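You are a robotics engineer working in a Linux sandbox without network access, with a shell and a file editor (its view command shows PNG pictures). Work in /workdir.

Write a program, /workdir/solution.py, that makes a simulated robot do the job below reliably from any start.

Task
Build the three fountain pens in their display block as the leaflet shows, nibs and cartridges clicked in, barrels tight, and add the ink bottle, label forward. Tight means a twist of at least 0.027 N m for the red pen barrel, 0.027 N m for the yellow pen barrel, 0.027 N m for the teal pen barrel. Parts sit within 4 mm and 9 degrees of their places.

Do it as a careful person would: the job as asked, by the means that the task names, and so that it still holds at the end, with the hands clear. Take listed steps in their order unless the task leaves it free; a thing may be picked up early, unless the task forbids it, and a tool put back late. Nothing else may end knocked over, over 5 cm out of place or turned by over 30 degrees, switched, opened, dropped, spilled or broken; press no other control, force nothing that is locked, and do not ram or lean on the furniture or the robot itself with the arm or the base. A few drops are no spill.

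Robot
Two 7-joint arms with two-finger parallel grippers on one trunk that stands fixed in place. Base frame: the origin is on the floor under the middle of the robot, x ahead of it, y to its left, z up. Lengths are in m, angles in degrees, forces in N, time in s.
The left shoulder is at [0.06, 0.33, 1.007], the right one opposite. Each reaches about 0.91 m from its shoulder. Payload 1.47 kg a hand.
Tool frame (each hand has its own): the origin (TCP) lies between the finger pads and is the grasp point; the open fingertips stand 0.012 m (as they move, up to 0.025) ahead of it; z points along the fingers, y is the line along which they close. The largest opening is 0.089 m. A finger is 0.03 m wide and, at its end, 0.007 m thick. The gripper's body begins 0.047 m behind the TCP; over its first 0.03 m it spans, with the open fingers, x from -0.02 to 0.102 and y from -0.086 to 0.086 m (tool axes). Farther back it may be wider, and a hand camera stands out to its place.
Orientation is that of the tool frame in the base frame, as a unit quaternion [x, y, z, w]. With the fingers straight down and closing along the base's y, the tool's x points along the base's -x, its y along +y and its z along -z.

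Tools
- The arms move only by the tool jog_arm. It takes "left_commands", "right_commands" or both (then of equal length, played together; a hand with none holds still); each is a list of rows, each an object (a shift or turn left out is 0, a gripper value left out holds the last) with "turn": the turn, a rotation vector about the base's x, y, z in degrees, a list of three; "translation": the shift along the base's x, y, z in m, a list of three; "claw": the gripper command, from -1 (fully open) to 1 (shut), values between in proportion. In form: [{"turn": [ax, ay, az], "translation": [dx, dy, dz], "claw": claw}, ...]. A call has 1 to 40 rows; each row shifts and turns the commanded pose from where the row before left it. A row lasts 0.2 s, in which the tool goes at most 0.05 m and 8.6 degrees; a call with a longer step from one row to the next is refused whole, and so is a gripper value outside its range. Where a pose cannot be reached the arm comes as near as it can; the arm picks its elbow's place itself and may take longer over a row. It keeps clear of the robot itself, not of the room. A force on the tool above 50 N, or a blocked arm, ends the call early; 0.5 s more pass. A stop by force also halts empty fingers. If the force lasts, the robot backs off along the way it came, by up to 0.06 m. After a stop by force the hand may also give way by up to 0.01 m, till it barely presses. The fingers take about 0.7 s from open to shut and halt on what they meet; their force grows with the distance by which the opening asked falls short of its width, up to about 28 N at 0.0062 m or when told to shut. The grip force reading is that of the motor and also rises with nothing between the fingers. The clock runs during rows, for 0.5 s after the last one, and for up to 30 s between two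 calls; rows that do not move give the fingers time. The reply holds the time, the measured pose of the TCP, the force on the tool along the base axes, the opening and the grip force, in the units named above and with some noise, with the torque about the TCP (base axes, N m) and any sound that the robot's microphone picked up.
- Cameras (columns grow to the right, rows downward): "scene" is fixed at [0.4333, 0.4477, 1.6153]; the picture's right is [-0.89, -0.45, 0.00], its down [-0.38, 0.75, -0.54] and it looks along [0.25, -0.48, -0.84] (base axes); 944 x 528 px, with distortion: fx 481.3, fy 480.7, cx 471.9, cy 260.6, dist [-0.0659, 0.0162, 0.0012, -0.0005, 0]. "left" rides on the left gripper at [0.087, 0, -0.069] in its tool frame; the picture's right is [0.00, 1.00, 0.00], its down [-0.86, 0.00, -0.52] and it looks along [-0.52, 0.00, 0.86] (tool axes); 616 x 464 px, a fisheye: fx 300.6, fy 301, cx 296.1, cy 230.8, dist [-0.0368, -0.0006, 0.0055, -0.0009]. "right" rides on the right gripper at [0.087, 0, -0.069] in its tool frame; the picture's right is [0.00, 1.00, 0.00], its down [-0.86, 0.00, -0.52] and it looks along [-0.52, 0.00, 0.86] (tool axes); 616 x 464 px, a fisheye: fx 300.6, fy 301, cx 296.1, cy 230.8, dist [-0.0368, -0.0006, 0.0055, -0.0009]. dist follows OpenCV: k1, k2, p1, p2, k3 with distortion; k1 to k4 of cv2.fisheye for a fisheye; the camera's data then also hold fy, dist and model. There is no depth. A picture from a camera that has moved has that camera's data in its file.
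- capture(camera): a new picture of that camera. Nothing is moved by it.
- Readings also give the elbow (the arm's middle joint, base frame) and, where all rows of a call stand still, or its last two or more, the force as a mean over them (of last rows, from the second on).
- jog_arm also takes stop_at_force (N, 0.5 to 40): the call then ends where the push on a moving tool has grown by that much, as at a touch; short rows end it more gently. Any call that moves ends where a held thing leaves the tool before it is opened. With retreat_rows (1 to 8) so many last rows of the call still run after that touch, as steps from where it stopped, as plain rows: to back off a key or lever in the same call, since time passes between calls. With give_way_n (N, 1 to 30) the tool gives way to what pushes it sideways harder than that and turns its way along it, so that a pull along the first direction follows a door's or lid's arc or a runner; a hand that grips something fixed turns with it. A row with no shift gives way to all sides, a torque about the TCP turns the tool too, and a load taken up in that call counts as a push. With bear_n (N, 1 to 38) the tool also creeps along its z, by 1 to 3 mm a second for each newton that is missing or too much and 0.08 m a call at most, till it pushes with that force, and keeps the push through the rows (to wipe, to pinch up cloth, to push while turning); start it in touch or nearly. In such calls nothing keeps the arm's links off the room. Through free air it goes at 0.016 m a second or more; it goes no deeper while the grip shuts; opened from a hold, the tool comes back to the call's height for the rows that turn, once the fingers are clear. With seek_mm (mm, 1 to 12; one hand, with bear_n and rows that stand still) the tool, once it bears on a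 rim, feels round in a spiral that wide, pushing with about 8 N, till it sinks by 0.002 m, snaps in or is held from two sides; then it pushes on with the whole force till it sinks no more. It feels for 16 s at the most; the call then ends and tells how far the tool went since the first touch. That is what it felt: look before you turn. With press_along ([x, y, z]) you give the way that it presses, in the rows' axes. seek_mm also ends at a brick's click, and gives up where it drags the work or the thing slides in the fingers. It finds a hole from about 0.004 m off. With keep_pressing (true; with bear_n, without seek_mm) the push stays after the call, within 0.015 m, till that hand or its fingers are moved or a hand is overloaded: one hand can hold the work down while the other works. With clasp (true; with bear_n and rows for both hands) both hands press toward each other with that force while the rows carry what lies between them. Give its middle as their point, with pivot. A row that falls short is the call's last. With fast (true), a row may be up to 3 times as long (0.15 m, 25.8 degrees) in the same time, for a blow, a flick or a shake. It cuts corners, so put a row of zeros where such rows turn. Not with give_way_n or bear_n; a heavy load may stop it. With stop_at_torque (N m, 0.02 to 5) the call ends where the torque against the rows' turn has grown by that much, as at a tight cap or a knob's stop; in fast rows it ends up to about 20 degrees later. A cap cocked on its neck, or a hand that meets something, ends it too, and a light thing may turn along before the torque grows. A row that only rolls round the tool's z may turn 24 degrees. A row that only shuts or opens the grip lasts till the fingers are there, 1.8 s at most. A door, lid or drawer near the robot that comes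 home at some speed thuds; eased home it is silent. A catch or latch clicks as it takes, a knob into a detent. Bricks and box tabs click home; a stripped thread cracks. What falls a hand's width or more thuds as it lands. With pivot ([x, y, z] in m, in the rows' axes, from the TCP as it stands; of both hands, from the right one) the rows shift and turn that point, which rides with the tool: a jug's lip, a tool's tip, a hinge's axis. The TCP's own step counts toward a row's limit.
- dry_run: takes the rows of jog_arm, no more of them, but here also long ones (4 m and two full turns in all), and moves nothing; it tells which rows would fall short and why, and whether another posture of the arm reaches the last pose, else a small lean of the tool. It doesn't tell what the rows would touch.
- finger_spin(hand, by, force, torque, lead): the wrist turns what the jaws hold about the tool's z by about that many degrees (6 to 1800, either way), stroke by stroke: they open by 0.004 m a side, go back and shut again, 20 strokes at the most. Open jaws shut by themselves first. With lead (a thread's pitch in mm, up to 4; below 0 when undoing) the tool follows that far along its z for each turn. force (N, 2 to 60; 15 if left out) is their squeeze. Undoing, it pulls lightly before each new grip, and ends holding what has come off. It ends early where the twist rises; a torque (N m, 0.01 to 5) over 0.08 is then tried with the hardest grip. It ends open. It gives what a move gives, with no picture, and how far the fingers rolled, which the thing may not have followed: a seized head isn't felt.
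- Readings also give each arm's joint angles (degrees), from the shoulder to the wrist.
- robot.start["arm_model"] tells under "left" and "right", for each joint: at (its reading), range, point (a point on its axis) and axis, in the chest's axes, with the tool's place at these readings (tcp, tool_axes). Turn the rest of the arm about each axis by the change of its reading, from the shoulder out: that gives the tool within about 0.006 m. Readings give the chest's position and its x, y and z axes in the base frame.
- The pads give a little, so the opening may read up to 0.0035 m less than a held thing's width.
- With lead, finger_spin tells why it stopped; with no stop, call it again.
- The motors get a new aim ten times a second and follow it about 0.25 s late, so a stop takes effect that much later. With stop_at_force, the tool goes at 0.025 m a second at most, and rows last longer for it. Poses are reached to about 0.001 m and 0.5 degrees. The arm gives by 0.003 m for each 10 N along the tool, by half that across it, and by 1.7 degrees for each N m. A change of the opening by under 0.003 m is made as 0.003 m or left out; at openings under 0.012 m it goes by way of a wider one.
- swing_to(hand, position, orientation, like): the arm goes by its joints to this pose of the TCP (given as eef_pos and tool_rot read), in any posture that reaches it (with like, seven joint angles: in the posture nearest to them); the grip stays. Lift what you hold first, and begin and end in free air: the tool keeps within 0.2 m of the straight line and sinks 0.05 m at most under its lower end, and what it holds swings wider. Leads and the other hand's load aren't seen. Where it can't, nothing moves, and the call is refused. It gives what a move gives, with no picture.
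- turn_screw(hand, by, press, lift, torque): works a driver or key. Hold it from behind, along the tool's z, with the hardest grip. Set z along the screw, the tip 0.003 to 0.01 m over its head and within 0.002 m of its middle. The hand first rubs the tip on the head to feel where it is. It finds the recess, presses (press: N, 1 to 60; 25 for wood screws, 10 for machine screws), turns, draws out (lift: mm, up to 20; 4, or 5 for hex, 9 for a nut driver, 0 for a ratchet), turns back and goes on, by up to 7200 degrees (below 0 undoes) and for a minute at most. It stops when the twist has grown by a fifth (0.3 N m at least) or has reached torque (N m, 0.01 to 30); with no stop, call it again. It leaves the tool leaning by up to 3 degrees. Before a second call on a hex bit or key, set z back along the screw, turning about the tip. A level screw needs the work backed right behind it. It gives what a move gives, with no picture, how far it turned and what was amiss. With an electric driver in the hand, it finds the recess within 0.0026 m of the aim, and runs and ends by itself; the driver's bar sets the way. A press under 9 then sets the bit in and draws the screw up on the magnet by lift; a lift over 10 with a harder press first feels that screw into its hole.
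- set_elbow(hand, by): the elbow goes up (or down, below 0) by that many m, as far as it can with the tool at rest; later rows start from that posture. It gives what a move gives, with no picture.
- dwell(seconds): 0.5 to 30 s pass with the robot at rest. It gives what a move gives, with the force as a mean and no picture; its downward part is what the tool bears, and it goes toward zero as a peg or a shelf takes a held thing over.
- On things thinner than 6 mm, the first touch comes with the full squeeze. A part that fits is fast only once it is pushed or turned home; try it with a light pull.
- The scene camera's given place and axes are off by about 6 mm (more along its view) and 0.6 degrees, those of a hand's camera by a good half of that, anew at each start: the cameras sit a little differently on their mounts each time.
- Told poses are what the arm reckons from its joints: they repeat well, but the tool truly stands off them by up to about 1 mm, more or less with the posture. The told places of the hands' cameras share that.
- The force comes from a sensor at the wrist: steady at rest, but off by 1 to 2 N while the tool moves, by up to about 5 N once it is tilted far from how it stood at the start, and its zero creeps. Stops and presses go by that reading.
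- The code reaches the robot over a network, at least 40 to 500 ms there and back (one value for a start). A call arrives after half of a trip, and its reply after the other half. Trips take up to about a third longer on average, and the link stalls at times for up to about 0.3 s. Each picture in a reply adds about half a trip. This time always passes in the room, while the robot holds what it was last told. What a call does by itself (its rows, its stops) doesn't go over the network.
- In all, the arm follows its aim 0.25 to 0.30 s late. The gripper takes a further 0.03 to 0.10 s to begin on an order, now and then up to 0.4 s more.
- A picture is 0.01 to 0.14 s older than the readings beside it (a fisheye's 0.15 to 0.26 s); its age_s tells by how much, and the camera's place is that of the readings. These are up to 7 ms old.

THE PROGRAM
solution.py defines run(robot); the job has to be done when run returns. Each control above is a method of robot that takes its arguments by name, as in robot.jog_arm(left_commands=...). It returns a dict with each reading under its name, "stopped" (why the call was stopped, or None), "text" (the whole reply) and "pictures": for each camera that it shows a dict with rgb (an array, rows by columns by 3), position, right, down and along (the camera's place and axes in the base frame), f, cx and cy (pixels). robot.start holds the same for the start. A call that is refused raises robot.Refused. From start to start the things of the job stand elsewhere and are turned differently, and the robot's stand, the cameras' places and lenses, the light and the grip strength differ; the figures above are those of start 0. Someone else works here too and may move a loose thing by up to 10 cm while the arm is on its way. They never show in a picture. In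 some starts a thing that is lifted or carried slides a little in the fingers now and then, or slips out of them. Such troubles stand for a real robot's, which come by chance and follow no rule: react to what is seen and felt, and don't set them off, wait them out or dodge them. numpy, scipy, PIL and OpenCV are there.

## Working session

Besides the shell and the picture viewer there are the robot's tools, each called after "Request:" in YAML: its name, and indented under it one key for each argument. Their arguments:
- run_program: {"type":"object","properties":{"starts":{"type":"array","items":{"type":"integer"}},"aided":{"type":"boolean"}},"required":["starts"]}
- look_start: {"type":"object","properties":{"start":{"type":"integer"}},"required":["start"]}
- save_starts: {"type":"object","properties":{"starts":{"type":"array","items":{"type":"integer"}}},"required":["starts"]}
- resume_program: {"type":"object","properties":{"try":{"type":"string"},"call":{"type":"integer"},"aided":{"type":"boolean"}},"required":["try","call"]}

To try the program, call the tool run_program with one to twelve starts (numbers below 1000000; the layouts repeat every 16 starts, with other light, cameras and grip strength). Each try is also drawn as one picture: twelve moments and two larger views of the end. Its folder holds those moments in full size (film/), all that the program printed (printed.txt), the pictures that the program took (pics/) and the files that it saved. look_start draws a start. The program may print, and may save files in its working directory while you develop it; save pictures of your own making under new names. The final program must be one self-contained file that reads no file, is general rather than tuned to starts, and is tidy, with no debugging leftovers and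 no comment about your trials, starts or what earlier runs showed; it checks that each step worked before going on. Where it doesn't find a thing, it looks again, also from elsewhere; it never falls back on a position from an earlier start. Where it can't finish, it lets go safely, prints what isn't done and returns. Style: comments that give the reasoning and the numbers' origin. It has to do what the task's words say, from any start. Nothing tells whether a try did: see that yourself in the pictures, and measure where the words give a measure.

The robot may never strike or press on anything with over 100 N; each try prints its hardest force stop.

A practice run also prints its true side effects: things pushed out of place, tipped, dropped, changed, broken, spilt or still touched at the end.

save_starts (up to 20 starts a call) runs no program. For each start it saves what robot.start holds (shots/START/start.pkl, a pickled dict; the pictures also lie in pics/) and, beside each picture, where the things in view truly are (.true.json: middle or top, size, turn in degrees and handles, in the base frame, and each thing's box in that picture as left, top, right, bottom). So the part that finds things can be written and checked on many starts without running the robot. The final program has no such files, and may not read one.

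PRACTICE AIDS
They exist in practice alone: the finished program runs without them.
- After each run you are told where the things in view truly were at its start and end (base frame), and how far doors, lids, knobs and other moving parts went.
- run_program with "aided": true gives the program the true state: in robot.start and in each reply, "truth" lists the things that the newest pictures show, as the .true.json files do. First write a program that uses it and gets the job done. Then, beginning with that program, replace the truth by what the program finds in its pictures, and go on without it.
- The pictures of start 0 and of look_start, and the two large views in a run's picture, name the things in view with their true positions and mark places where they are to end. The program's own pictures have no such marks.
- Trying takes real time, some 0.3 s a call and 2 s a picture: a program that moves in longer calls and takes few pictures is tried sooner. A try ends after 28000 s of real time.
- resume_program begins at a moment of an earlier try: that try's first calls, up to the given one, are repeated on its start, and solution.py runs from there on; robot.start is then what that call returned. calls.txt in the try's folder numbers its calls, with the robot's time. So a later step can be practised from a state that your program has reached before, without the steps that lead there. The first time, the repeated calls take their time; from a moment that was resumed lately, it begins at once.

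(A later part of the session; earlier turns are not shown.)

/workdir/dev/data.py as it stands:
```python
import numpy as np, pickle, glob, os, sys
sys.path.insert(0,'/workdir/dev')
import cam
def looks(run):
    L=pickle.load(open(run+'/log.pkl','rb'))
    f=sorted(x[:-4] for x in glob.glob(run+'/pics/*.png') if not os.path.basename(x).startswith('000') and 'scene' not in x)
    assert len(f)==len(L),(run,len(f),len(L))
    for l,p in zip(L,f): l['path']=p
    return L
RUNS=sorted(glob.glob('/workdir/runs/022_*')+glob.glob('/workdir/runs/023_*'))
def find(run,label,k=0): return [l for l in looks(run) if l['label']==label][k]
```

```bash
cd /workdir; sed -n 1,300p src/d_job.py
```

```text
# ---------------------------------------------------------------- the job

Part = namedtuple("Part", [
    "name", "rack",
    "row", "deck", "foot",  # how far back in the rack it stands, the rack's height there, its foot's
    "length",
    "bands",  # from its foot up: to what length it has what radius and paint (None: the pen's colour)
    "mouth",  # 1 if it is open at its top, -1 if at its foot
    "coloured",  # from what height to what height in the rack, and at what radius, it shows that colour
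    "pinch", "width",  # how far from its foot it is taken, and its width there
    "end",  # how far from its foot it is taken when it lies, to be stood up
    "fitting",  # in the pen, its foot's heights on the rim, just inside and on the seat; the play there
    "entry", "built",  # the top of what it goes into or over, and its own top once it is home
    "clear"])  # a height above all that stands on the table by then
CAP = Part("cap", SteppedRack, row=0.03, deck=0.76, foot=0.744, length=0.062,
           bands=((0.001, 0.0055, None), (0.003, 0.0072, None), (0.055, 0.0082, None), (0.062, 0.0084, "gold")), mouth=1,
           coloured=(0.775, 0.8, 0.008), pinch=0.046, width=0.0165, end=0.063,
           fitting=(0.772, 0.769, 0.752, 0.0008), entry=0.772, built=0.812, clear=0.83)
NIB = Part("nib", SteppedRack, row=-0.033, deck=0.79, foot=0.764, length=0.043,
           bands=((0.013, 0.003, "black"), (0.025, 0.0055, "black"), (0.0315, 0.008, None),
                  (0.043, 0.0054, "gold")), mouth=1,
           coloured=(0.792, 0.796, 0.007), pinch=0.033, width=0.0108, end=0.038,
           fitting=(0.812, 0.796, 0.788, 0.001), entry=0.812, built=0.829, clear=0.845)
CARTRIDGE = Part("cartridge", FlatRack, row=-0.03, deck=0.76, foot=0.745, length=0.048,
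                 bands=((0.004, 0.0026, None), (0.037, 0.0036, None), (0.042, 0.0036, "white"),
                        (0.048, 0.0036, None)), mouth=0,
                 coloured=(0.765, 0.785, 0.0036), pinch=0.028, width=0.0072, end=0.044,
                 fitting=(0.829, 0.8268, 0.8245, 0.001), entry=0.829, built=0.86, clear=0.875)
BARREL = Part("barrel", FlatRack, row=0.03, deck=0.76, foot=0.745, length=0.08,
              bands=((0.066, 0.008, None), (0.072, 0.007, None), (0.076, 0.0057, None), (0.08, 0.0035, "gold")),
              mouth=-1,
              coloured=(0.765, 0.82, 0.008), pinch=0.048, width=0.016, end=0.058,
              fitting=(0.829, 0.826, 0.822, 0.0005), entry=0.86, built=0.898, clear=CLEAR)
PARTS = (CAP, NIB, CARTRIDGE, BARREL)
# Places (x, y toward the arm's own side, lean) from which a hand at its home's height sees,
# between them, all of the table that it can reach.
LOOKOUTS = [(0.555, 0.3, 20), (0.58, 0.12, 25), (0.58, 0.15, 10), (0.6, 0.15, 40), (0.6, 0.42, 25), (0.58, 0, 10)]


def socket_of(colour):
    return Block.sockets[colour], 0, Block.top


class Workplace:
    """The two arms, and what they know of the things on the table."""

    def __init__(self, robot):
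        self.left, self.right = Arm(robot, "left"), Arm(robot, "right")
        self.arm = self.left  # the one at work; the other one waits at home
        self.owners = {SteppedRack: self.left, FlatRack: self.right}
        self.poses = {}  # where each thing was last seen
        self.slots = {}  # (part, colour): its spot on the rack
        self.added = set()  # those of them that are in the block
        self.lost = {}  # those that a failed step has left somewhere, and about where

    def take_arm(self, arm):
        """Each step begins with both arms at home."""
        self.arm.go_home()
        self.arm = arm
        return arm

    def nearer_arm(self, point):
        return self.left if point[1] > 0 else self.right

    def locate(self, view, thing):
        """Update the thing's pose from this view; tells whether it shows there."""
        results = [search(view, thing)]
        if thing in self.poses and thing is not Bottle:  # the block's pocket has the bottle's outline
            results.append(fit([view], thing, self.poses[thing], (0.006, 0.003, 0.0015)))
        pose, support = max(results, key=lambda result: result[1])
        if support >= thing.least_support:
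            if thing is Bottle and thing in self.poses:  # square: keep to the same face
                pose[2] += 90 * round((self.poses[thing][2] - pose[2]) / 90)
            self.poses[thing] = pose
        return support >= thing.least_support

    def find(self, arm, thing):
        self.take_arm(arm)
        for x, y, lean in LOOKOUTS:
            arm.over(np.array([x, y * arm.side, arm.home[2]]), stance(0, lean), exact=False)
            if self.locate(arm.look(), thing):
                return
        raise Unfinished(f"the {thing.name} is not to be seen")

    def sight(self, arm, thing, spot, angle, lean, height, clear):
        """Look at a spot on a thing from close by, at this angle to its facing, until the thing
        is where the look before had it: someone may move it. Returns the last view."""
        for _ in range(6):
            before = placed(self.poses[thing], spot)
            arm.stand_off(before, self.poses[thing][2] + angle, lean, height, clear)
            view = arm.look()
            if not self.locate(view, thing):
                self.find(arm, thing)
            elif np.linalg.norm(placed(self.poses[thing], spot) - before) < 0.004:
                return view
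        raise Unfinished(f"two looks at the {thing.name} do not agree")

    def survey(self, rack):
        """Find a rack and the block, calibrate the arm's camera, and tell the parts' colours."""
        arm = self.owners[rack]
        self.find(arm, rack)
        self.find(arm, Block)
        # The camera sits some millimetres off its told place. Only its true place makes views of
        # the block from different sides, heights and leans agree.
        angle, views = arm.bearing(self.poses[Block]) - self.poses[Block][2], []
        for right, aside, lean, height in ((0, 0, 25, 0.93), (-0.05, -35, 35, 0.86), (0, 0, 45, 0.86),
                                           (0.05, 35, 35, 0.86)):
            spot = placed(self.poses[Block], (right, 0, Block.top))
            arm.stand_off(spot, self.poses[Block][2] + angle + aside, lean, height, 0.86)
            views.append(arm.look())
        self.poses[Block], support = fit(views, Block, self.poses[Block], calibrate=True)
        if support < 0.45:
            arm.mount[:] = 0
            raise Unfinished("the views of the block do not agree")
        self.read_colours(arm, rack)

    def read_colours(self, arm, rack):
        """Note which colour stands in which slot, looking at the rack's front row and over it."""
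        for angle in (0, -20, 20):
            view = self.sight(arm, rack, (0, -0.03, rack.middle), angle, 40, 0.86, 0.86)
            slots = {}
            for part in (part for part in PARTS if part.rack is rack):
                spots = [(right, part.row, part.deck) for right in rack.slots]
                colours = name_colours(view, placed(self.poses[rack], spots), *part.coloured)
                slots.update({(part, colour): spot for colour, spot in zip(colours or (), spots)})
            if len(slots) == 6:
                self.slots.update(slots)
                return
        raise Unfinished("the parts' colours cannot be told apart")

    def stand_in(self, arm, part, thing, hole, angle, lean, ahead=0.0):
        """Stand the held part in a hole of a rack or the block; tells whether its foot went in.
        ahead is how far in front of the corner it hangs."""
        deck = hole[2]
        with suppress(Unfinished):
            self.sight(arm, thing, hole, angle, min(lean, 40), 0.85, part.clear)
        azimuth = self.poses[thing][2] + angle
        aim = placed(self.poses[thing], hole) - ahead * heading(azimuth)
        arm.over(at(aim, deck + 0.008 + arm.hold), stance(azimuth, lean), part.clear)
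        # A cap gets 0.0085 m in before its clip lands; inside is half of that.
        if peck(arm, aim, deck, deck - 0.0045, deck - min(0.015, arm.hold - 0.002), play=0.001, tries=40):
            return True
        arm.feel(deck - 0.002)  # then it is at least let go standing
        return False


class Grip:
    """A way to pinch a part that has got away: from this azimuth and lean, so far from its foot."""

    def __init__(self, part, foot, axis, azimuth, lean, place):
        self.azimuth, self.lean, self.lies = azimuth, lean, abs(axis[2]) < 0.7
        self.width = 2 * max(radius for _, radius, _ in part.bands)
        # The fingers turn a part that lies askew their way as they close, but need room for it.
        self.skew = abs(axis @ heading(azimuth + 90))
        self.gap = self.width + 0.011 + 0.045 * self.skew
        # Beside a part that lies, the pads' lowest corner goes down to the ground. When the hand
        # leans back, that is their other corner.
        offset = (0.001 - self.width / 2) * self.lies * UP - stance(azimuth, lean).apply([0.03 * (lean < 0), 0, 0])
        self.point = foot + place * axis + offset
        # The leans at which the part would be upright and level, and which way its top then points.
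        rise = np.degrees(np.arctan2(axis[2], axis @ heading(azimuth)))
        self.upright, self.level = lean + 90 - rise, (lean - rise + 75) % 180 - 75
        self.turn = rise + self.level - lean
        # Where its foot hangs when it is upright.
        along, _, across = stance(azimuth, rise).inv().apply(offset)
        self.hold, self.ahead = place + along, -across
        # Under 30 degrees the gripper is on the part's top, over 70 the wrist is on the table.
        self.stands_up = 29 < self.upright < 70 and self.hold > 0.01 and self.skew < 0.25

    def take(self, arm):
        arm.release(self.gap)
        arm.over(self.point + 0.035 * UP, stance(self.azimuth, self.lean))
        if arm.feel(self.point[2] - 0.005 * self.lies):
            if arm.foot > self.point[2] + 0.004:
                raise Unfinished("the fingers met something on the way down")
            arm.move(arm.rows(arm.aim + (0.001 + retreat(self.gap) - retreat(self.width)) * UP))
        arm.play(claw(0))
        if not 0.004 < arm.gap < self.width + 0.007:
            raise Unfinished("it was not between the fingers")
        arm.hold = np.clip(self.hold, 0.001, 0.06)


class EndToEnd(Grip):
    """A grip on both ends of a part that lies along a wall, where only the pads' edges get to it:
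    their front edges if the wall is behind it, else their corners."""
    lies, stands_up, hold = True, False, 0

    def __init__(self, part, foot, axis, azimuth, lean, wall_behind):
        self.azimuth, self.lean, self.level = azimuth, lean, lean
        self.width, self.gap = part.length, min(part.length + 0.014, OPENING)
        self.skew = 3 * np.hypot(axis @ heading(azimuth), axis[2])  # its ends soon miss the pads
        self.turn = np.copysign(90, axis @ heading(azimuth + 90))
        radius = part.width / 2
        short = min(0.025, radius / np.tan(np.radians(lean))) if wall_behind else radius / 2
        self.point = (foot + part.length / 2 * axis + (0.001 - radius) * UP - short * heading(azimuth)
                      + stance(azimuth, lean).apply(retreat(self.width) * UP))


class Recovery:
    """Brings a part that has got away back into its slot. A cap goes straight to its socket instead:
    it has to be turned to the notch, and only the block is heavy enough for that.

    A part that lies can be stood up only from a grip that leans back over its top, and that is in
    reach only near the robot. So it is mostly laid down there first, the right way round."""

    def __init__(self, work, part, colour):
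        self.work, self.part, self.colour = work, part, colour
        self.slot, self.socket = work.slots[part, colour], socket_of(colour)
        self.owner = work.owners[part.rack]  # the arm that stands it up
        if part is CAP:
            self.owner = work.nearer_arm(placed(work.poses[Block], self.socket))

    def run(self):
        """Tells whether the part is in its pen; else it is in its slot."""
        work, part = self.work, self.part
        for arm, thing in ((work.left, SteppedRack), (work.right, FlatRack), (work.right, Block), (work.right, Bottle)):
            work.find(arm, thing)
        for _ in range(8):
            middle, axis = self.find()
            if self.is_in_pen(middle, axis) or self.is_in_slot(middle, axis):
                return self.is_in_pen(middle, axis)
            work.take_arm(work.arm)
            arm, grip = self.choose_grip(middle - part.length / 2 * axis, axis)
            grip.take(work.take_arm(arm))
            with arm.carrying():
                arm.move(arm.rows(arm.aim + 0.03 * UP, step=0.012))
                arm.go_home()
                if arm.gap < 0.004:
                    raise Unfinished("it slipped from the fingers")
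                if grip.stands_up:
                    self.stand_up(arm, grip)
                else:
                    self.lay_down(arm, grip)
            work.lost[part, self.colour] = arm.point
        raise Unfinished("it does not stay where it is put")

    def stands(self, middle, axis, thing, hole, highest):
        """Whether the part, lying so, is upright in this hole with its top no higher than that."""
        top = middle + self.part.length / 2 * axis
        aside = np.linalg.norm((top - placed(self.work.poses[thing], hole))[:2])
        return axis[2] > 0.95 and aside < 0.007 and top[2] < highest

    def is_in_pen(self, middle, axis):
        # A cap has to be down; the others rest up to 0.005 m higher till they are fastened.
        return self.stands(middle, axis, Block, self.socket, self.part.built + (0.005 if self.part is CAP else 0.009))

    def is_in_slot(self, middle, axis):
        return self.stands(middle, axis, self.part.rack, self.slot, self.part.foot + self.part.length + 0.004)

    def relief(self):
        """The table with all else that stands on it."""
        work, part = self.work, self.part
        relief, block = Relief(work.poses), work.poses[Block]
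        relief.add(placed(block, (Block.pocket, 0, Block.floor)), 0.022, hole=True)
        for (other, colour), slot in work.slots.items():  # each pen's parts come in their order
            stands = placed(work.poses[other.rack], slot)
            if (other, colour) in work.added:
                relief.add(at(placed(block, socket_of(colour)), other.built), 0.01)
            elif (other, colour) == (part, self.colour) or other is CAP:
                relief.add(at(placed(block, socket_of(colour)), other.built - other.length), 0.006, hole=True)
            if (other, colour) in work.added or (other, colour) in work.lost:
                relief.add(at(stands, other.foot), 0.006, hole=True)
            else:
                relief.add(at(stands, other.foot + other.length), 0.01)
        return relief

    def look_round(self, target):
        """The likeness, the middle and the axis of what is most like the part in four views of a spot."""
        work, part = self.work, self.part
        arm, views = work.nearer_arm(target), []
        spot = np.clip(at(target, 0.76), (0.58, -0.42, 0), (0.88, 0.42, 1))  # for the arm's sake
        for aside, lean in ((-45, 45), (0, 45), (45, 45), (0, 20)):
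            work.take_arm(arm)  # straight from one view to the next the wrist would turn over
            arm.stand_off(spot, arm.bearing(spot) + aside, lean, part.clear + 0.01, 0)
            views.append(arm.look())
        for thing in (Block, SteppedRack if arm is work.left else FlatRack):
            work.locate(views[1], thing)
        homes = [at(placed(work.poses[thing], hole), top - part.length / 2) for thing, hole, top in (
            (Block, self.socket, part.built + 0.003), (part.rack, self.slot, part.foot + part.length))]
        return find_stray(views, self.relief(), part, self.colour, homes)

    def find(self):
        """The part's middle and axis. It is looked for where it was lost, then over the rest of the table.
        In plain view it has a likeness of 0.55 or more, other things have up to 0.4."""
        key, sightings = (self.part, self.colour), []
        for target in [self.work.lost[key], *product((0.62, 0.8), (0, 0.3, -0.3))]:
            score, middle, axis = self.look_round(target)
            sightings.append((score, middle, axis))
            if score > 0.35 and np.linalg.norm(middle[:2] - target[:2]) > 0.05:
                sightings.append(self.look_round(middle))  # it mostly shows best in the views' middle
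            score, middle, axis = max(sightings, key=lambda sighting: sighting[0])
            if score > 0.55:
                break
        if score < 0.4:
            raise Unfinished("it is not to be seen")
        self.work.lost[key] = middle
        return middle, axis

    def choose_grip(self, foot, axis):
        """The best arm and grip: one that stands the part up, else one that can lay it down elsewhere."""
```

```bash
cd /workdir; sed -n 300,600p src/d_job.py; cat dev/instrument.py; cat dev/x2.py dev/x7.py dev/x6.py; cat dev/t30.py; cat dev/notes.sh
```

```text
        """The best arm and grip: one that stands the part up, else one that can lay it down elsewhere."""
        part, relief, ways = self.part, self.relief(), []
        for arm, aside, lean in product(self.work.owners.values(), range(-120, 121, 5), range(-25, 61, 5)):
            pose = part, foot, axis, arm.bearing(foot) + aside, lean
            # Leaning back, the hand takes the part near its top, to leave its foot free.
            grips = [(0, Grip(*pose, part.end if lean < 0 else part.pinch))]
            if grips[0][1].skew < 0.6:
                grips += [(1100, Grip(*pose, place)) for place in (0.008, part.length - 0.008)]
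            elif lean > 0:
                grips = [(1150, EndToEnd(*pose, wall_behind)) for wall_behind in (True, False)]
            for cost, grip in grips:
                grip.stands_up &= arm is self.owner and not cost
                if grip.skew < 0.6 and (grip.lies or lean >= 30):
                    if not grip.stands_up:
                        cost = max(cost, 1000) + 10 * max(0, abs(grip.level - 15) - 45)
                    cost += 60 * (arm is not self.owner)
                    ways.append((cost + 250 * grip.skew + abs(aside) / 2 + abs(lean - 35), arm, grip))
        for narrower, (_, arm, grip) in product((0, 0.005), sorted(ways, key=lambda way: way[0])):
            if arm.fits(relief, grip.point, grip.azimuth, grip.lean, grip.gap - narrower):
                grip.gap -= narrower
                return arm, grip
        raise Unfinished("there is no room for the fingers where it lies")

    def stand_up(self, arm, grip):
        work, relief = self.work, self.relief()
        thing, hole = (Block, self.socket) if self.part is CAP else (self.part.rack, self.slot)
        point = placed(work.poses[thing], hole) + (grip.hold - 0.012) * UP

        def is_free(azimuth):
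            return arm.fits(relief, point - grip.ahead * heading(azimuth), azimuth, grip.upright, arm.gap)

        azimuths = arm.bearing(point) + np.array(sorted(range(-60, 61, 15), key=abs))
        azimuth = next(filter(is_free, azimuths), azimuths[0])
        # Let go on its clip, a cap tips. So it is turned till it goes down, be it at a wrong angle.
        turns = [turned for way in (-1, 1) if self.part is CAP
                 for turned in takewhile(is_free, azimuth + way * np.arange(4, 53, 4))]
        inside = work.stand_in(arm, self.part, thing, hole, azimuth - work.poses[thing][2], grip.upright, grip.ahead)
        if inside and turns and arm.foot > Block.floor + 0.008:
            sink_cap(arm, placed(work.poses[Block], hole), turns, grip.upright)
        arm.release(arm.gap + 0.006)

    def lay_down(self, arm, grip):
        """Lay the held part on a free spot, if may be turned so that it can be stood up from there."""
        part, owner, relief = self.part, self.owner, self.relief()
        lean = np.clip(grip.level, -30, 60)  # a part that is not level then topples
        spots = sorted(product(np.arange(0.57, 0.7, 0.02), np.arange(-0.5, 0.51, 0.025)),
                       key=lambda spot: np.hypot(spot[0] - 0.59, spot[1] - 0.3 * owner.side))
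        room = np.mgrid[-0.025:0.026:0.01, -0.06:0.041:0.01, TABLE:1].reshape(3, -1).T
        for ready, spot, turn in product((True, False), spots, (-90, 90, -60, 60, -110, 110, -30, 30)):
            direction = owner.bearing(spot) + turn  # from its foot to its top
            aside = (direction - grip.turn - arm.bearing(spot) + 180) % 360 - 180
            around = placed((*spot, direction), room)
            if abs(aside) > 120 or relief.above(around).min() < 0 or around[:, 0].min() < 0.53:
                continue
            foot = at(spot, TABLE + part.width / 2) - part.pinch * heading(direction)
            then = Grip(part, foot, heading(direction), direction, -25, part.end)
            then.point += 0.015 * heading(owner.bearing(spot))  # to spare, since it may roll a little
            point = at(spot, TABLE + 0.002 + 0.03 * max(0, -np.sin(np.radians(lean))))
            azimuth = arm.bearing(spot) + aside
            if (arm.reaches(point, azimuth, lean)
                    and (not ready or owner.fits(relief, then.point, direction, -25, 0.045))
                    and arm.fits(relief, point, azimuth, lean, max(0.04, arm.gap + 0.008))):
                tilt = part.length * abs(np.sin(np.radians(grip.level - lean)))
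                arm.over(point + (0.025 + tilt) * UP, stance(azimuth, lean))
                arm.feel(point[2] - 0.005 - retreat(arm.gap) - arm.hold, force=2)
                arm.release(min(arm.gap + 0.008, OPENING))
                return
        raise Unfinished("there is no free spot to lay it down")


class Job(Workplace):
    """The steps of the leaflet."""

    def attempt(self, what, step, *arguments):
        """Try a step up to eight times, each from a new look; tells whether it was done."""
        for _ in range(8):
            try:
                step(*arguments)
                return True
            except (Unfinished, self.arm.robot.Refused) as trouble:
                print(f"{what}: {trouble}")
                self.arm.aim_here()
                self.arm.release(np.clip(self.arm.gap + 0.008, 0.03, OPENING))
                self.arm.go_home()
        return False

    def plan_grip(self, arm, part, slot, socket):
        """The least lean within reach, and the hand's angles to the rack's and the block's facing.
        From 30 degrees on the gripper passes over the part that it holds. Caps and nibs stand in the
        rack turned as they go into the block, so for them both angles are the same."""
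        rack, block = self.poses[part.rack], self.poses[Block]
        source = at(placed(rack, slot), part.foot + part.pinch)
        target = at(placed(block, socket), part.entry + part.pinch)
        for lean in range(30, 61):
            for aside in sorted(range(-24, 25, 3), key=abs):
                place = arm.bearing(target) + aside - block[2]
                pick = place if part.rack is SteppedRack else arm.bearing(source) - rack[2]
                if (arm.reaches(source, rack[2] + pick, lean)
                        and all(arm.reaches(target + dz * UP, block[2] + place, lean) for dz in (0.008, -0.032))):
                    return pick, place, lean
        raise Unfinished("out of reach")

    def add_part(self, part, colour):
        """Bring a part into its pen and fasten it. After any trouble, first see what has become of it."""
        try:
            if (part, colour) not in self.lost or not Recovery(self, part, colour).run():
                self.fetch(part, colour)
            {CAP: self.seat, BARREL: self.tighten}.get(part, self.click_in)(part, colour)
        except Unfinished:
            if self.arm.hold or (part, colour) not in self.lost:
                self.lost[part, colour] = self.arm.point
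            raise
        self.added.add((part, colour))

    def fetch(self, part, colour):
        """Bring a part from its slot to where it rests in its pen, and keep hold of it."""
        arm, slot = self.take_arm(self.owners[part.rack]), self.slots[part, colour]
        pick, place, lean = self.plan_grip(arm, part, slot, socket_of(colour))
        arm.release(0.03)  # narrow enough to pass between neighbours 0.06 m apart
        self.sight(arm, part.rack, slot, pick, lean, 0.85, part.clear)
        pose = self.poses[part.rack]
        take(arm, at(placed(pose, slot), part.foot), stance(pose[2] + pick, lean), part.pinch, part.length, part.width)
        try:
            arm.move(arm.rows(arm.aim + 0.03 * UP, step=0.012))
            self.insert(arm, part, colour, place, lean)
        except Unfinished:
            if arm.gap > 0.004:  # its slot also stands it upright again
                arm.aim_here()
                self.stand_in(arm, part, part.rack, slot, pick, lean)
                arm.release(arm.gap + 0.006)
            raise

    def insert(self, arm, part, colour, angle, lean):
        hover = part.entry + 0.008 + arm.hold
        view = self.sight(arm, Block, socket_of(colour), angle, lean, max(hover, 0.85), part.clear)
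        if abs(arm.gap - part.width) > 0.003:
            raise Unfinished("it slipped from the fingers")
        azimuth, aim = self.poses[Block][2] + angle, placed(self.poses[Block], socket_of(colour))
        if part is BARREL:
            aim = aim - self.barrel_offset(arm, view, colour, azimuth)
        arm.over(at(aim, hover), stance(azimuth, lean))
        if not peck(arm, aim, *part.fitting):
            raise Unfinished("it does not go in")

    @staticmethod
    def barrel_offset(arm, view, colour, azimuth):
        """Where the held barrel's foot is from the corner; it has only 0.5 mm of play on the nib."""
        rim = Arc(arm.foot, 0.008, PEN_TINTS[colour], range(15, 166, 10))
        whole = View(view.lens, arm.gap, arm.mount, masked=False)
        foot, support = fit([whole], rim, at(arm.point, azimuth), (0.004, 0.002, 0.0015))
        # With much lean the barrel's top hides its foot from the camera.
        return at(foot - arm.point, 0) if support > 0.5 else np.zeros(3)

    def face_pen(self, colour, height, clear):
        """Look at a pen's socket with the nearer arm, which can swing the wider strokes about it. Returns
        that arm, the pen's axis at this height, and the strokes' azimuth, half width and lean."""
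        axis = at(placed(self.poses[Block], socket_of(colour)), height)
        arm = self.take_arm(self.nearer_arm(axis))
        azimuth = arm.bearing(axis)
        lean, half = next(((lean, half) for lean in (45, 52, 60) for half in range(48, 23, -4)
                           if arm.reaches(axis, azimuth + half, lean)), (60, 20))
        arm.release(0.028)
        self.sight(arm, Block, socket_of(colour), azimuth - self.poses[Block][2], 35, clear + 0.005, clear)
        return arm, at(placed(self.poses[Block], socket_of(colour)), height), azimuth, half, lean

    def seat(self, part, colour):
        """See to it that a cap's clip is in the socket's notch. Straight from its slot it is turned right.
        Turned otherwise it rests on its clip, 0.0135 m higher, but it also goes down at 45 and at 135
        degrees to either side. From there it is turned on to the next angle at which it does."""
        socket, recovery = socket_of(colour), Recovery(self, part, colour)
        caught = self.arm.hold and self.arm.foot > Block.floor + 0.006
        self.arm.release(0.023)  # one that has caught in the socket's mouth then slides down by itself
        if caught and not recovery.is_in_pen(*recovery.look_round(self.arm.point)[1:]):
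            raise Unfinished("it does not go all the way down")
        if (part, colour) not in self.lost:
            return
        for _ in range(6):
            # Seen from 0.08 m farther off, the clip stands out from the cap.
            arm = self.take_arm(self.nearer_arm(placed(self.poses[Block], socket)))
            view = self.sight(arm, Block, np.add(socket, (0, -0.08, 0)), 0, 45, 0.85, 0.85)
            if shows_clip(view, placed(self.poses[Block], socket), colour):
                return
            arm, foot, azimuth, *_ = self.face_pen(colour, Block.floor, 0.84)
            take(arm, foot, stance(azimuth + 44, 58), 0.05, part.length, part.width)  # above the clip
            arm.move(arm.rows(arm.aim + 0.0135 * UP, step=0.006), exact=False)
            if not sink_cap(arm, foot, azimuth + 44 - np.r_[38:55:4, 82:99:4], 58):
                break
            arm.release(0.023)
        raise Unfinished("its clip does not go into the notch")

    def click_in(self, part, colour):
        """Click a nib or cartridge home; one that is no longer held rests 0.004 m above that."""
        if not self.arm.hold:
            arm, foot, azimuth, _, lean = self.face_pen(colour, part.built + 0.004 - part.length, part.clear)
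            take(arm, foot, stance(azimuth, lean), part.pinch, part.length, part.width)
        if not click(self.arm):
            raise Unfinished("it does not click")
        self.arm.release(0.03)

    def tighten(self, part, colour):
        """Screw a barrel down, held 0.037 m under its top."""
        self.arm.release(0.023)
        arm, axis, azimuth, half, lean = self.face_pen(colour, 0.866, part.clear)
        arm.over(at(axis, part.clear), stance(azimuth, lean))
        if arm.feel(axis[2], force=4):
            raise Unfinished("the fingers met something on the way down")
        tight = screw_down(arm, axis, azimuth, half, lean)
        arm.move(arm.rows(at(axis, arm.aim[2]), stance(azimuth, lean)))
        if not tight:
            raise Unfinished("it does not get tight")

    def face_label(self, arm):
        """Turn the bottle's pose to the labelled face, of those that the hand can reach."""
        bearing, found = arm.bearing(self.poses[Bottle]), self.poses[Bottle][2]
        for facing in sorted(found + np.array([-90, 0, 90]), key=lambda a: abs(a - bearing))[:2]:
            self.poses[Bottle][2] = facing
            view = self.sight(arm, Bottle, (0, 0, Bottle.middle), 0, 35, 0.86, CLEAR)
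            if shows_label(view, self.poses[Bottle], TABLE):
                return
        raise Unfinished("its label is on no side that the hand can reach")

    def add_bottle(self):
        arm, lean, pocket = self.take_arm(self.right), 35, (Block.pocket, 0, Block.top)
        arm.release(0.06)
        self.find(arm, Bottle)
        if np.linalg.norm((placed(self.poses[Block], pocket) - self.poses[Bottle])[:2]) < 0.02:
            return  # it has slipped into its pocket; the last look tells whether it stands right
        self.face_label(arm)
        # Pinched 8 mm short of its middle, which keeps the gripper's links short of the teal pen.
        pose, short = self.poses[Bottle], 0.008
        take(arm, placed(pose, (0, -short, TABLE)), stance(pose[2], lean), 0.026, 0.064, 0.0347)
        with arm.carrying():
            # Glass is carried only just above the block. But so near the body the wrist may have
            # wound up and not get there; at home it unwinds.
            low, block = Block.top + 0.013, self.poses[Block]
            way = [placed(block, (Block.pocket, back, z + arm.hold))
                   for back, z in ((-0.08, low), (0, low), (0, Block.floor))]
            if not arm.could_follow((at(arm.aim, way[0][2]), None), *((point, stance(block[2], lean)) for point in way)):
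                arm.go_home()
            self.sight(arm, Block, pocket, 0, lean, low + arm.hold, low)
            if arm.gap < 0.03:
                raise Unfinished("it slipped from the fingers")
            aim = placed(self.poses[Block], (Block.pocket, -short, Block.top + 0.006 + arm.hold))
            arm.over(aim, stance(self.poses[Block][2], lean))
            if not peck(arm, aim, Block.top, 0.758, Block.floor, play=0.0008):
                raise Unfinished("it does not go into its pocket")
        arm.release(0.043)  # no wider: the teal pen stands 0.055 m from the bottle's middle
        arm.move(arm.rows(at(arm.aim, 0.82), step=0.02))

    def inspect(self):
        """A last look: the pens stand in the leaflet's order, and the bottle's label is in front."""
        view = self.sight(self.right, Block, (0, 0, Block.top), 0, 50, 0.92, CLEAR)
        pose = self.poses[Block]
        feet = placed(pose, [socket_of(colour) for colour in Block.sockets])
        if name_colours(view, feet, 0.83, 0.89, 0.008) != tuple(Block.sockets):
            raise Unfinished("the three barrels do not show in their places")
        if not shows_label(view, at(placed(pose, (Block.pocket, 0, 0)), pose[2]), Block.floor):
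            raise Unfinished("the bottle's label does not show in its place")


def run(robot):
    job, undone = Job(robot), []
    for arm in (job.left, job.right):
        arm.swing_home()
    surveyed = {rack: job.attempt(rack.name, job.survey, rack) for rack in (SteppedRack, FlatRack)}
    pens = list(Block.sockets)  # those that are right so far; nothing is built on a failed step
    for part in PARTS:
        # Each arm begins at the far socket, so that it never works across a part that it has set.
        for colour in list(Block.sockets)[::-1 if part.rack is SteppedRack else 1]:
            what = f"{colour} {part.name}"
            if not (colour in pens and surveyed[part.rack] and job.attempt(what, job.add_part, part, colour)):
                pens = [pen for pen in pens if pen != colour]
                undone.append(what)
    if not (Block in job.poses and job.attempt(Bottle.name, job.add_bottle)):
        undone.append(Bottle.name)
    if not undone and not job.attempt("last look", job.inspect):
        undone.append("the last look did not confirm the work")
    job.arm.go_home()
    print("Not done: " + ", ".join(undone) if undone else "Done.")


# ================= development logging only
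import pickle, sys, traceback
np.set_printoptions(precision=4,suppress=True,linewidth=200)
SHOW=14;LOG=[];TR={};NOTES=[];STEP=['']
def note(*a): s=' '.join(map(str,a));NOTES.append(s);print('NOTE',s)
def _learn(r):
    for x in r.get('truth',[]):
        n=x['name'] if x['name']!='pen parts rack' else 'rackL' if x['size'][2]>0.04 else 'rackR'
        TR[n]=x
class Spy:
    def __init__(s,rb): s.rb=rb;s.start=rb.start;s.Refused=rb.Refused;_learn(rb.start)
    def __getattr__(s,n):
        def f(**k):
            try: r=getattr(s.rb,n)(**k)
            except s.rb.Refused as e: note('REFUSED',n,e);raise
            _learn(r);s.last=r
            return r
        return f
def _caller():
    return '/'.join(f.name for f in traceback.extract_stack()[:-2] if f.name not in('run','_run','_run_code','_run_module_as_main','_attempt','over','move','attempt','<module>','w','play','_play','<dictcomp>'))[-40:]
_p=Arm.play
def _play(s,rows,**k):
    r=_p(s,rows,**k);h=s.hand
    extra=[l[:200] for l in r['text'].split('\n') if not l.startswith(('left_','right_','clock','chest','left joints','right joints','stops so far')) and 'changed by as much' not in l]
    print(_caller(),h[0],r['clock'],'p',s.point,'foot %.4f'%s.foot,'e',((s.point-s.aim)*1000).round(1),'F',r[h+'_contact_force'],'M',r[h+'_ft_torque'],'g',s.gap,r[h+'_grasp_force'],'q',s.joints.round().astype(int),'STOP' if r['stopped'] else '',extra or '')
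    return r
Arm.play=_play
_l=Arm.look
def _look(s):
    v=_l(s);LOG.append(dict(label=_caller(),step=STEP[0],hand=s.hand,p=s.point,R=s.rotation.as_quat(),gap=s.gap,hold=s.hold,mount=s.mount.copy(),truth=dict(TR)));return v
Arm.look=_look
_loc=Workplace.locate
NAMES={Block:'pen display block',SteppedRack:'rackL',FlatRack:'rackR',Bottle:'square ink bottle'}
def _locate(s,view,thing):
    ok=_loc(s,view,thing);t=TR.get(NAMES[thing]);p=s.poses.get(thing)
    LOG[-1].update(thing=thing.__name__,pose=None if p is None else p.copy(),ok=ok)
    print('  LOC',len(LOG)-1,thing.__name__,ok,p,'err',((p-[*t['centre'][:2],t['yaw']+90])*[1000,1000,1]).round(1) if t and p is not None else '')
    return ok
Workplace.locate=_locate
def _wrap(name,show):
    f=globals()[name]
    def w(*a,**k):
        r=f(*a,**k);show(a,k,r);return r
    globals()[name]=w
_wrap('fit',lambda a,k,r:print('  FIT',getattr(a[1],'__name__','arc'),r[0],round(r[1],2),a[0][0].mount*1000) if k or isinstance(a[1],Arc) else None)
_wrap('search',lambda a,k,r:print('  SEARCH',a[1].__name__,r[0],round(r[1],2)))
_wrap('name_colours',lambda a,k,r:print('  COL',r))
_wrap('shows_label',lambda a,k,r:print('  LABEL',r))
TN={'cap':'pen cap','nib':'nib unit','cartridge':'ink cartridge','barrel':'pen barrel'}
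FINDS=[];REC=[None]
_rr=Recovery.run;_lr=Recovery.look_round
def _lround(s,t): REC[0]=s;return _lr(s,t)
Recovery.look_round=_lround
def _rrun(s):
    r=_rr(s);note('RECOVERED',s.colour,s.part.name,'in pen' if r else 'in slot');return r
Recovery.run=_rrun
def _shown(a,k,r):
    s=REC[0];sc,m,ax=r;t=TR.get(s.colour+' '+TN[s.part.name]);r=(m-ax*s.part.length/2,ax,sc)
    LOG[-1]['stray']=dict(part=s.part.name,colour=s.colour,poses={k.__name__:v.copy() for k,v in s.work.poses.items()},added=[(p.name,c) for p,c in s.work.added],slots={(p.name,c):v for (p,c),v in s.work.slots.items()},result=r)
    note('  saw',s.colour[0],s.part.name,'%.2f'%sc,m.round(3),'az %d tilt %d'%(np.degrees(np.arctan2(ax[1],ax[0])),np.degrees(np.arccos(ax[2]))),*(('err',((m-t['centre'])*1000).round(),'T',t['yaw'],t['tilt']) if t else ()))
_wrap('find_stray',_shown)
_wrap('shows_clip',lambda a,k,r:note('  clip',a[2],r,*(('T',round((TR[a[2]+' pen cap']['yaw']-TR['pen display block']['yaw']+180)%360-180),TR[a[2]+' pen cap']['centre'][2]) if TR else ())))
_wrap('sink_cap',lambda a,k,r:note('  sink',r,len(a[2]),'at',round(np.degrees(np.arctan2(*a[0].aim_rotation.apply([0,1,0])[1::-1]))-90-a[2][0])))
_cg=Recovery.choose_grip
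def _choose(s,f,ax):
    arm,g=_cg(s,f,ax);note('  '+type(g).__name__,arm.hand[0],'aside %d lean %d skew %.2f'%(g.azimuth-arm.bearing(f),g.lean,g.skew),'up %d'%g.upright if g.stands_up else 'lev %d'%g.level);return arm,g
Recovery.choose_grip=_choose
_at=Job.attempt
def _attempt(s,what,step,*a):
    STEP[0]=what+' '+step.__name__;print('=====',STEP[0]);ok=_at(s,what,step,*a)
    if not ok: note('FAILED',what)
    return ok
Job.attempt=_attempt
_ui=Unfinished.__init__
def _u(s,*a): note('UNFINISHED',STEP[0],*a);Exception.__init__(s,*a)
Unfinished.__init__=_u
_run=run
def run(robot):
    out=sys.stdout;sys.stdout=open('log.txt','w')
    try: _run(Spy(robot))
    except Exception: note('EXC',traceback.format_exc())
    sys.stdout.close();sys.stdout=out
    pickle.dump(LOG,open('log.pkl','wb'))
    print('\n'.join(n[:300] for n in NOTES[:SHOW]),open('log.txt').read().split('\n')[-2][:100])


# ---- injected drops, to practise the recovery
import zlib
DROP_P=0.4;SHOW=0
RNG=[None];PLAN={}
_p2=Arm.play
def _play2(s,rows,**k):
    c=_caller();st=STEP[0]
    if s.hold and s.gap>0.004 and st.endswith('add_part') and 'fetch' in ''.join(f.name for f in traceback.extract_stack()):
        if st not in PLAN: PLAN[st]=RNG[0].choice(['lift','carry','hover','peck'],p=[.1,.5,.25,.15]) if RNG[0].random()<DROP_P else None
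        kind='carry' if c.endswith('stand_off') else 'hover' if c.endswith('insert') else 'peck' if c.endswith(('peck','feel')) else 'lift' if c.endswith('fetch') else ''
        if kind==PLAN[st]:
            PLAN[st]=None;n=RNG[0].integers(1 if kind=='lift' else 0,len(rows)) if not c.endswith('feel') else 0
            if c.endswith('feel'): rows=[{}]
            rows=[dict(r) for r in rows[:n+2]];rows[n].update(claw(max(0.013,s.gap+0.005))[0])
            _p2(s,rows);r=_p2(s,claw(0));s.aim_here();r['stopped']='the held thing left the tool'
            note('DROP',st[:-9],kind,s.point.round(3));return r
    return _p2(s,rows,**k)
Arm.play=_play2
_run0=_run
def _run(robot):
    RNG[0]=np.random.default_rng(zlib.crc32(robot.start['pictures']['left']['rgb'].tobytes()))
    _run0(robot)

# ---- no drops of caps, no screwing, no bottle
DROP_P=0.5
for c in Block.sockets: PLAN[c+' cap add_part']=None
Job.tighten=lambda s,p,c:s.arm.release(0.023)
def _nob(s): s.sight(s.take_arm(s.right),Block,(0,0,Block.top),0,30,0.93,CLEAR)
Job.add_bottle=_nob

# ---- bottle only, dropped while carried
import zlib
SHOW=8
RNG=[None];TODO=[1]
_p2=Arm.play
def _play2(s,rows,**k):
    c=_caller()
    if TODO and s.hold and s.gap>0.004 and c.endswith('stand_off'):
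        TODO.pop();n=RNG[0].integers(1,len(rows))
        rows=[dict(r) for r in rows[:n+2]];rows[n].update(claw(s.gap+0.006)[0])
        _p2(s,rows);_p2(s,2*PAUSE);r=_p2(s,claw(0)) if s.point[2]>0.805 else _p2(s,PAUSE);s.aim_here();r['stopped']='the held thing left the tool'
        s.gap=min(s.gap,0.001)
        note('DROP',s.point.round(3),n);return r
    return _p2(s,rows,**k)
Arm.play=_play2
def _run(robot):
    RNG[0]=np.random.default_rng(zlib.crc32(robot.start['pictures']['left']['rgb'].tobytes()))
    job=Job(robot)
    for arm in (job.left,job.right): arm.swing_home()
    job.attempt('rack',job.survey,FlatRack)
    ok=job.attempt('bottle',job.add_bottle);job.arm.go_home()
    job.arm.look();print('end',ok,TR['square ink bottle'])
exec(open('/workdir/dev/sv.py').read())
from PIL import Image
L=looks(sys.argv[1]);ims=[]
for i in map(int,sys.argv[2:]):
    l=L[i];v=view(l);v.mount[:]=L[-1 if L[-1]['hand']==l['hand'] else max(k for k,x in enumerate(L) if x['hand']==l['hand'])]['mount']
    t=l['truth']['pen display block'];pose,sup=fit([v],Block,np.array([*t['centre'][:2],t['yaw']+90]),(0.006,0.003,0.0015))
    print(i,l['label'],((pose-[*t['centre'][:2],t['yaw']+90])*[1000,1000,1]).round(1),round(sup,2))
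    pl,px,nn,w,_=find_edges(v,Block,pose,0.0015);im=cv2.resize(v.lens['rgb'],None,fx=1.6,fy=1.6,interpolation=cv2.INTER_CUBIC)
    for p,k in zip(px,w): cv2.circle(im,tuple(((p+.5)*1.6).astype(int)),1,(0,255,0) if k>0.4 else (255,0,255),-1)
    ims.append(im[20:460,60:900])
Image.fromarray(np.vstack([np.hstack(ims[k:k+2]) for k in range(0,len(ims),2)])).save('/tmp/a.png')
#!/bin/sh
for r in "$@"; do echo "## $r"; grep -h '^NOTE' $r/log.txt | cut -c6-150 | sed 's/ add_part//; s/UNFINISHED/!!/' | uniq -c | sed 's/^ *1 //; s/^ *//'; done
```

```bash
cd /workdir; ls runs | tail -12; d=$(ls -d runs/047*start8 2>/dev/null); echo $d; dev/notes.sh $d | head -40; grep -n "LOC 6[6-9]\|LOC 7[0-3]" -B3 -A1 $d/log.txt | cut -c1-260 | head -70; cat dev/sv.py
```

```text
046_start5
046_start6
046_start7
047_start10
047_start11
047_start13
047_start2
047_start3
047_start7
047_start8
047_start9
048_start13
runs/047_start8
## runs/047_start8
saw t cap 0.68 [ 0.711 -0.041  0.781] az 173 tilt 1 err [4. 2. 0.] T -64.0 0
saw y cap 0.58 [0.684 0.01  0.78 ] az 84 tilt 2 err [ 2. -2. -1.] T -60.0 0
saw r cap 0.67 [0.66  0.064 0.783] az 140 tilt 4 err [ 3. -2.  2.] T -69.0 0
DROP teal nib peck [ 0.709 -0.045  0.854]
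!! teal nib it slipped from the fingers
saw t nib 0.71 [ 0.71  -0.041  0.81 ] az 60 tilt 2 err [2. 1. 1.] T -69.0 0
RECOVERED teal nib in pen
DROP yellow nib carry [0.615 0.049 0.853]
!! yellow nib the held thing left the tool
saw y nib 0.73 [ 0.597 -0.001  0.749] az -146 tilt 76 err [-2. -3.  2.] T -55.0 84
saw y nib 0.75 [0.599 0.003 0.748] az -147 tilt 84 err [0. 1. 1.] T -55.0 84
Grip l aside -119 lean -20 skew 0.04 up 64
saw y nib 0.58 [0.604 0.285 0.785] az 103 tilt 2 err [ 1. -3. -0.] T 104.0 0
RECOVERED yellow nib in slot
!! yellow nib it does not click
saw y nib 0.67 [ 0.709 -0.028  0.781] az -23 tilt 76 err [ 1. -4.  2.] T -132.0 84
!! yellow nib there is no room for the fingers where it lies
saw y nib 0.61 [ 0.711 -0.025  0.781] az -24 tilt 75 err [ 3. -1.  2.] T -132.0 84
!! yellow nib there is no room for the fingers where it lies
saw y nib 0.59 [ 0.711 -0.024  0.781] az -22 tilt 86 err [ 3. -0.  2.] T -132.0 84
!! yellow nib there is no room for the fingers where it lies
saw y nib 0.59 [ 0.71  -0.024  0.781] az -22 tilt 87 err [2. 0. 2.] T -132.0 84
!! yellow nib there is no room for the fingers where it lies
saw y nib 0.59 [ 0.711 -0.024  0.781] az -22 tilt 75 err [ 3. -0.  2.] T -132.0 84
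!! yellow nib there is no room for the fingers where it lies
saw y nib 0.59 [ 0.711 -0.025  0.781] az -23 tilt 75 err [ 3. -1.  2.] T -132.0 84
!! yellow nib there is no room for the fingers where it lies
FAILED yellow nib
DROP teal cartridge carry [ 0.636 -0.075  0.865]
!! teal cartridge the held thing left the tool
saw t cartridge 0.66 [ 0.631 -0.073  0.765] az -2 tilt 1 err [0. 2. 1.] T -100.0 0
Grip r aside 0 lean 35 skew 0.01 up 35
saw t cartridge 0.71 [ 0.75  -0.242  0.771] az -142 tilt 1 err [2. 1. 2.] T -118.0 0
RECOVERED teal cartridge in slot
290-round/look_round/take_arm/go_home/_play2 l 478.8 p [0.5555 0.3003 0.9955] foot 0.9955 e [0.5 0.3 0.5] F [0.7, -0.9, 0.7] M [0.12, 0.15, 0.04] g 0.0208 0.1 q [  0  -9   3 124  -1  45   4]  
291-find/_lround/look_round/stand_off/_play2 l 480.8 p [0.533  0.2939 0.8552] foot 0.8552 e [-0.1  0.2  0.2] F [0.8, -1.0, 0.9] M [0.15, 0.19, 0.04] g 0.0208 0.0 q [  1  -1   3 141   0  20   0]  
292-  SEARCH Block [ 0.6966 -0.0232 24.0555] 0.71
293:  LOC 67 Block True [ 0.6966 -0.0232 24.0555] err [ 0.6 -8.2  0.1]
294-  SEARCH SteppedRack [ 0.6609  0.2451 26.8598] 0.56
295:  LOC 67 SteppedRack True [ 0.6609  0.2451 26.8598] err [ 0.9 -5.9 -0.1]
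296-NOTE   saw y nib 0.58 [0.604 0.285 0.785] az 103 tilt 2 err [ 1. -3. -0.] T 104.0 0
--
299-add_part/fetch/release/_play2 l 490.2 p [0.5547 0.3002 0.9946] foot 0.9946 e [-0.3  0.2 -0.6] F [0.5, -1.1, 0.7] M [0.14, 0.13, 0.05] g 0.0297 0.1 q [  0 -10   3 125  -1  44   4]  
300-add_part/fetch/sight/stand_off/_play2 l 493.7 p [0.5358 0.3159 0.8505] foot 0.8505 e [0.1 0.6 0.5] F [0.7, -1.0, 0.9] M [0.18, 0.18, 0.04] g 0.0297 0.0 q [ 18  -2 -15 145  48  14 -67]  
301-  SEARCH SteppedRack [ 0.6582  0.2489 27.0396] 0.63
302:  LOC 68 SteppedRack True [ 0.6582  0.2489 27.0396] err [-1.8 -2.1  0. ]
303-add_part/fetch/sight/stand_off/_play2 l 494.8 p [0.5331 0.3191 0.8506] foot 0.8506 e [0.2 0.4 0.4] F [0.6, -1.3, 0.8] M [0.2, 0.16, 0.07] g 0.0297 0.0 q [ 18  -3 -15 145  48  14 -67]  
304-  SEARCH SteppedRack [ 0.6586  0.2493 27.0301] 0.63
305:  LOC 69 SteppedRack True [ 0.6586  0.2493 27.0301] err [-1.4 -1.7  0. ]
306-add_part/fetch/take/_play2 l 496.7 p [0.6018 0.2882 0.8128] foot 0.8128 e [-0.1  0.4 -0.2] F [0.8, -1.1, 1.2] M [0.19, 0.21, 0.04] g 0.0297 0.1 q [ 16  15  -9 130  58  13 -72]  
--
309-add_part/fetch/_play2 l 500.4 p [0.6013 0.2873 0.8271] foot 0.7936 e [-0.6 -0.6  0.1] F [0.6, -1.0, 0.5] M [0.16, 0.15, 0.03] g 0.0109 28.0 q [ 17  12 -11 131  53  14 -67]  
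310-part/fetch/insert/sight/stand_off/_play2 l 504.2 p [0.6133 0.0408 0.8529] foot 0.8194 e [-0.8 -0.1 -0.6] F [0.9, -1.1, 0.6] M [0.18, 0.19, 0.04] g 0.0109 27.8 q [ 43  21 -15 118  18  12 -13]  
311-  SEARCH Block [ 0.6954 -0.019  24.3038] 0.8
312:  LOC 70 Block True [ 0.6954 -0.019  24.3038] err [-0.6 -4.   0.3]
313-part/fetch/insert/sight/stand_off/_play2 l 506.1 p [0.6127 0.0454 0.8532] foot 0.8197 e [ 0.1  0.7 -0.3] F [0.9, -1.0, 0.7] M [0.17, 0.21, 0.03] g 0.0109 27.6 q [ 42  21 -14 118  18  12 -13]  
314-  SEARCH Block [ 0.6986 -0.0214 24.1339] 0.5
315:  LOC 71 Block True [ 0.6985 -0.0213 24.1281] err [ 2.5 -6.3  0.1]
316-add_part/fetch/insert/_play2 l 507.6 p [0.6865 0.0061 0.8525] foot 0.8190 e [ 0.2  0.  -1. ] F [0.5, -1.6, 0.9] M [0.23, 0.15, 0.07] g 0.0109 27.9 q [ 39  35 -13  96  17  20 -12]  
--
369-go_home/_play2 l 581.0 p [0.5548 0.3    0.9947] foot 0.9947 e [-0.2 -0.  -0.3] F [0.6, -0.6, 0.7] M [0.09, 0.14, 0.02] g 0.03 0.1 q [ 35 -11 -29 125 -10  45  10]  
370-add_part/_rrun/find/_play2 l 583.2 p [0.5551 0.2999 0.9949] foot 0.9949 e [ 0.1 -0.1 -0.1] F [0.7, -0.9, 1.1] M [0.13, 0.18, 0.03] g 0.03 0.1 q [  3 -10   1 125  -2  45   5]  
371-  SEARCH SteppedRack [ 0.6589  0.2466 27.1319] 0.88
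372:  LOC 72 SteppedRack True [ 0.6589  0.2466 27.1319] err [-1.1 -3.4  0.1]
373-add_part/_rrun/find/_play2 r 584.3 p [ 0.5547 -0.3003  0.9948] foot 0.9948 e [-0.3 -0.3 -0.4] F [0.4, 0.0, 0.0] M [0.02, 0.07, 0.01] g 0.03 0.2 q [-10 -10  13 125   2  45   2]  
374-  SEARCH FlatRack [  0.7541  -0.3097 -23.0734] 0.92
375:  LOC 73 FlatRack True [  0.7541  -0.3097 -23.0734] err [ 2.1  0.3 -0.1]
376-add_part/_rrun/find/_play2 r 585.4 p [ 0.5547 -0.3003  0.9948] foot 0.9948 e [-0.3 -0.3 -0.3] F [0.4, 0.0, -0.1] M [0.01, 0.06, 0.01] g 0.03 0.0 q [-10 -10  13 125   2  45   2]  
import sys;sys.path.insert(0,'/workdir/dev')
from data import *
exec(''.join(open('/workdir/src/%s.py'%n).read() for n in('a_head','b_vision','b2_stray','c_motion','d_job')))
np.set_printoptions(precision=3,suppress=True,linewidth=170)
TN={'cap':'pen cap','nib':'nib unit','cartridge':'ink cartridge','barrel':'pen barrel'}
PN={p.name:p for p in PARTS}
def view(l): return View(cam.load(l['path']),l['gap'],l['mount'].copy())
def cases(pattern):
    for r in sorted(glob.glob('/workdir/runs/'+pattern)):
        if not os.path.exists(r+'/log.pkl'): continue
        L=looks(r)
        for i,l in enumerate(L):
            if 'stray' in l: yield r.split('/')[-1],i,L[i-3:i+1],l['stray']
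def truth(ls,s): return ls[-1]['truth'].get(s['colour']+' '+TN[s['part']])
def crops(ls,s,res=None,half=50,S=3):
    t=truth(ls,s);f,a,_=res or s['result'];row=[]
    for l in ls:
        v=view(l);p=v.pixels(np.array(t['centre'])).astype(int);p=np.clip(p,0,[615,463])
        im=np.pad(v.lens['rgb'],((half,half),(half,half),(0,0)))[p[1]:p[1]+2*half,p[0]:p[0]+2*half]
        im=cv2.resize(im,None,fx=S,fy=S,interpolation=cv2.INTER_CUBIC)
        for k,q in enumerate(v.pixels(np.array([f,f+a*PN[s['part']].length]))):
            cv2.circle(im,tuple(((q-p+half+0.5)*S).astype(int)),2,[(0,0,255),(0,255,0)][k],-1)
        row.append(im)
    return np.hstack(row)
```

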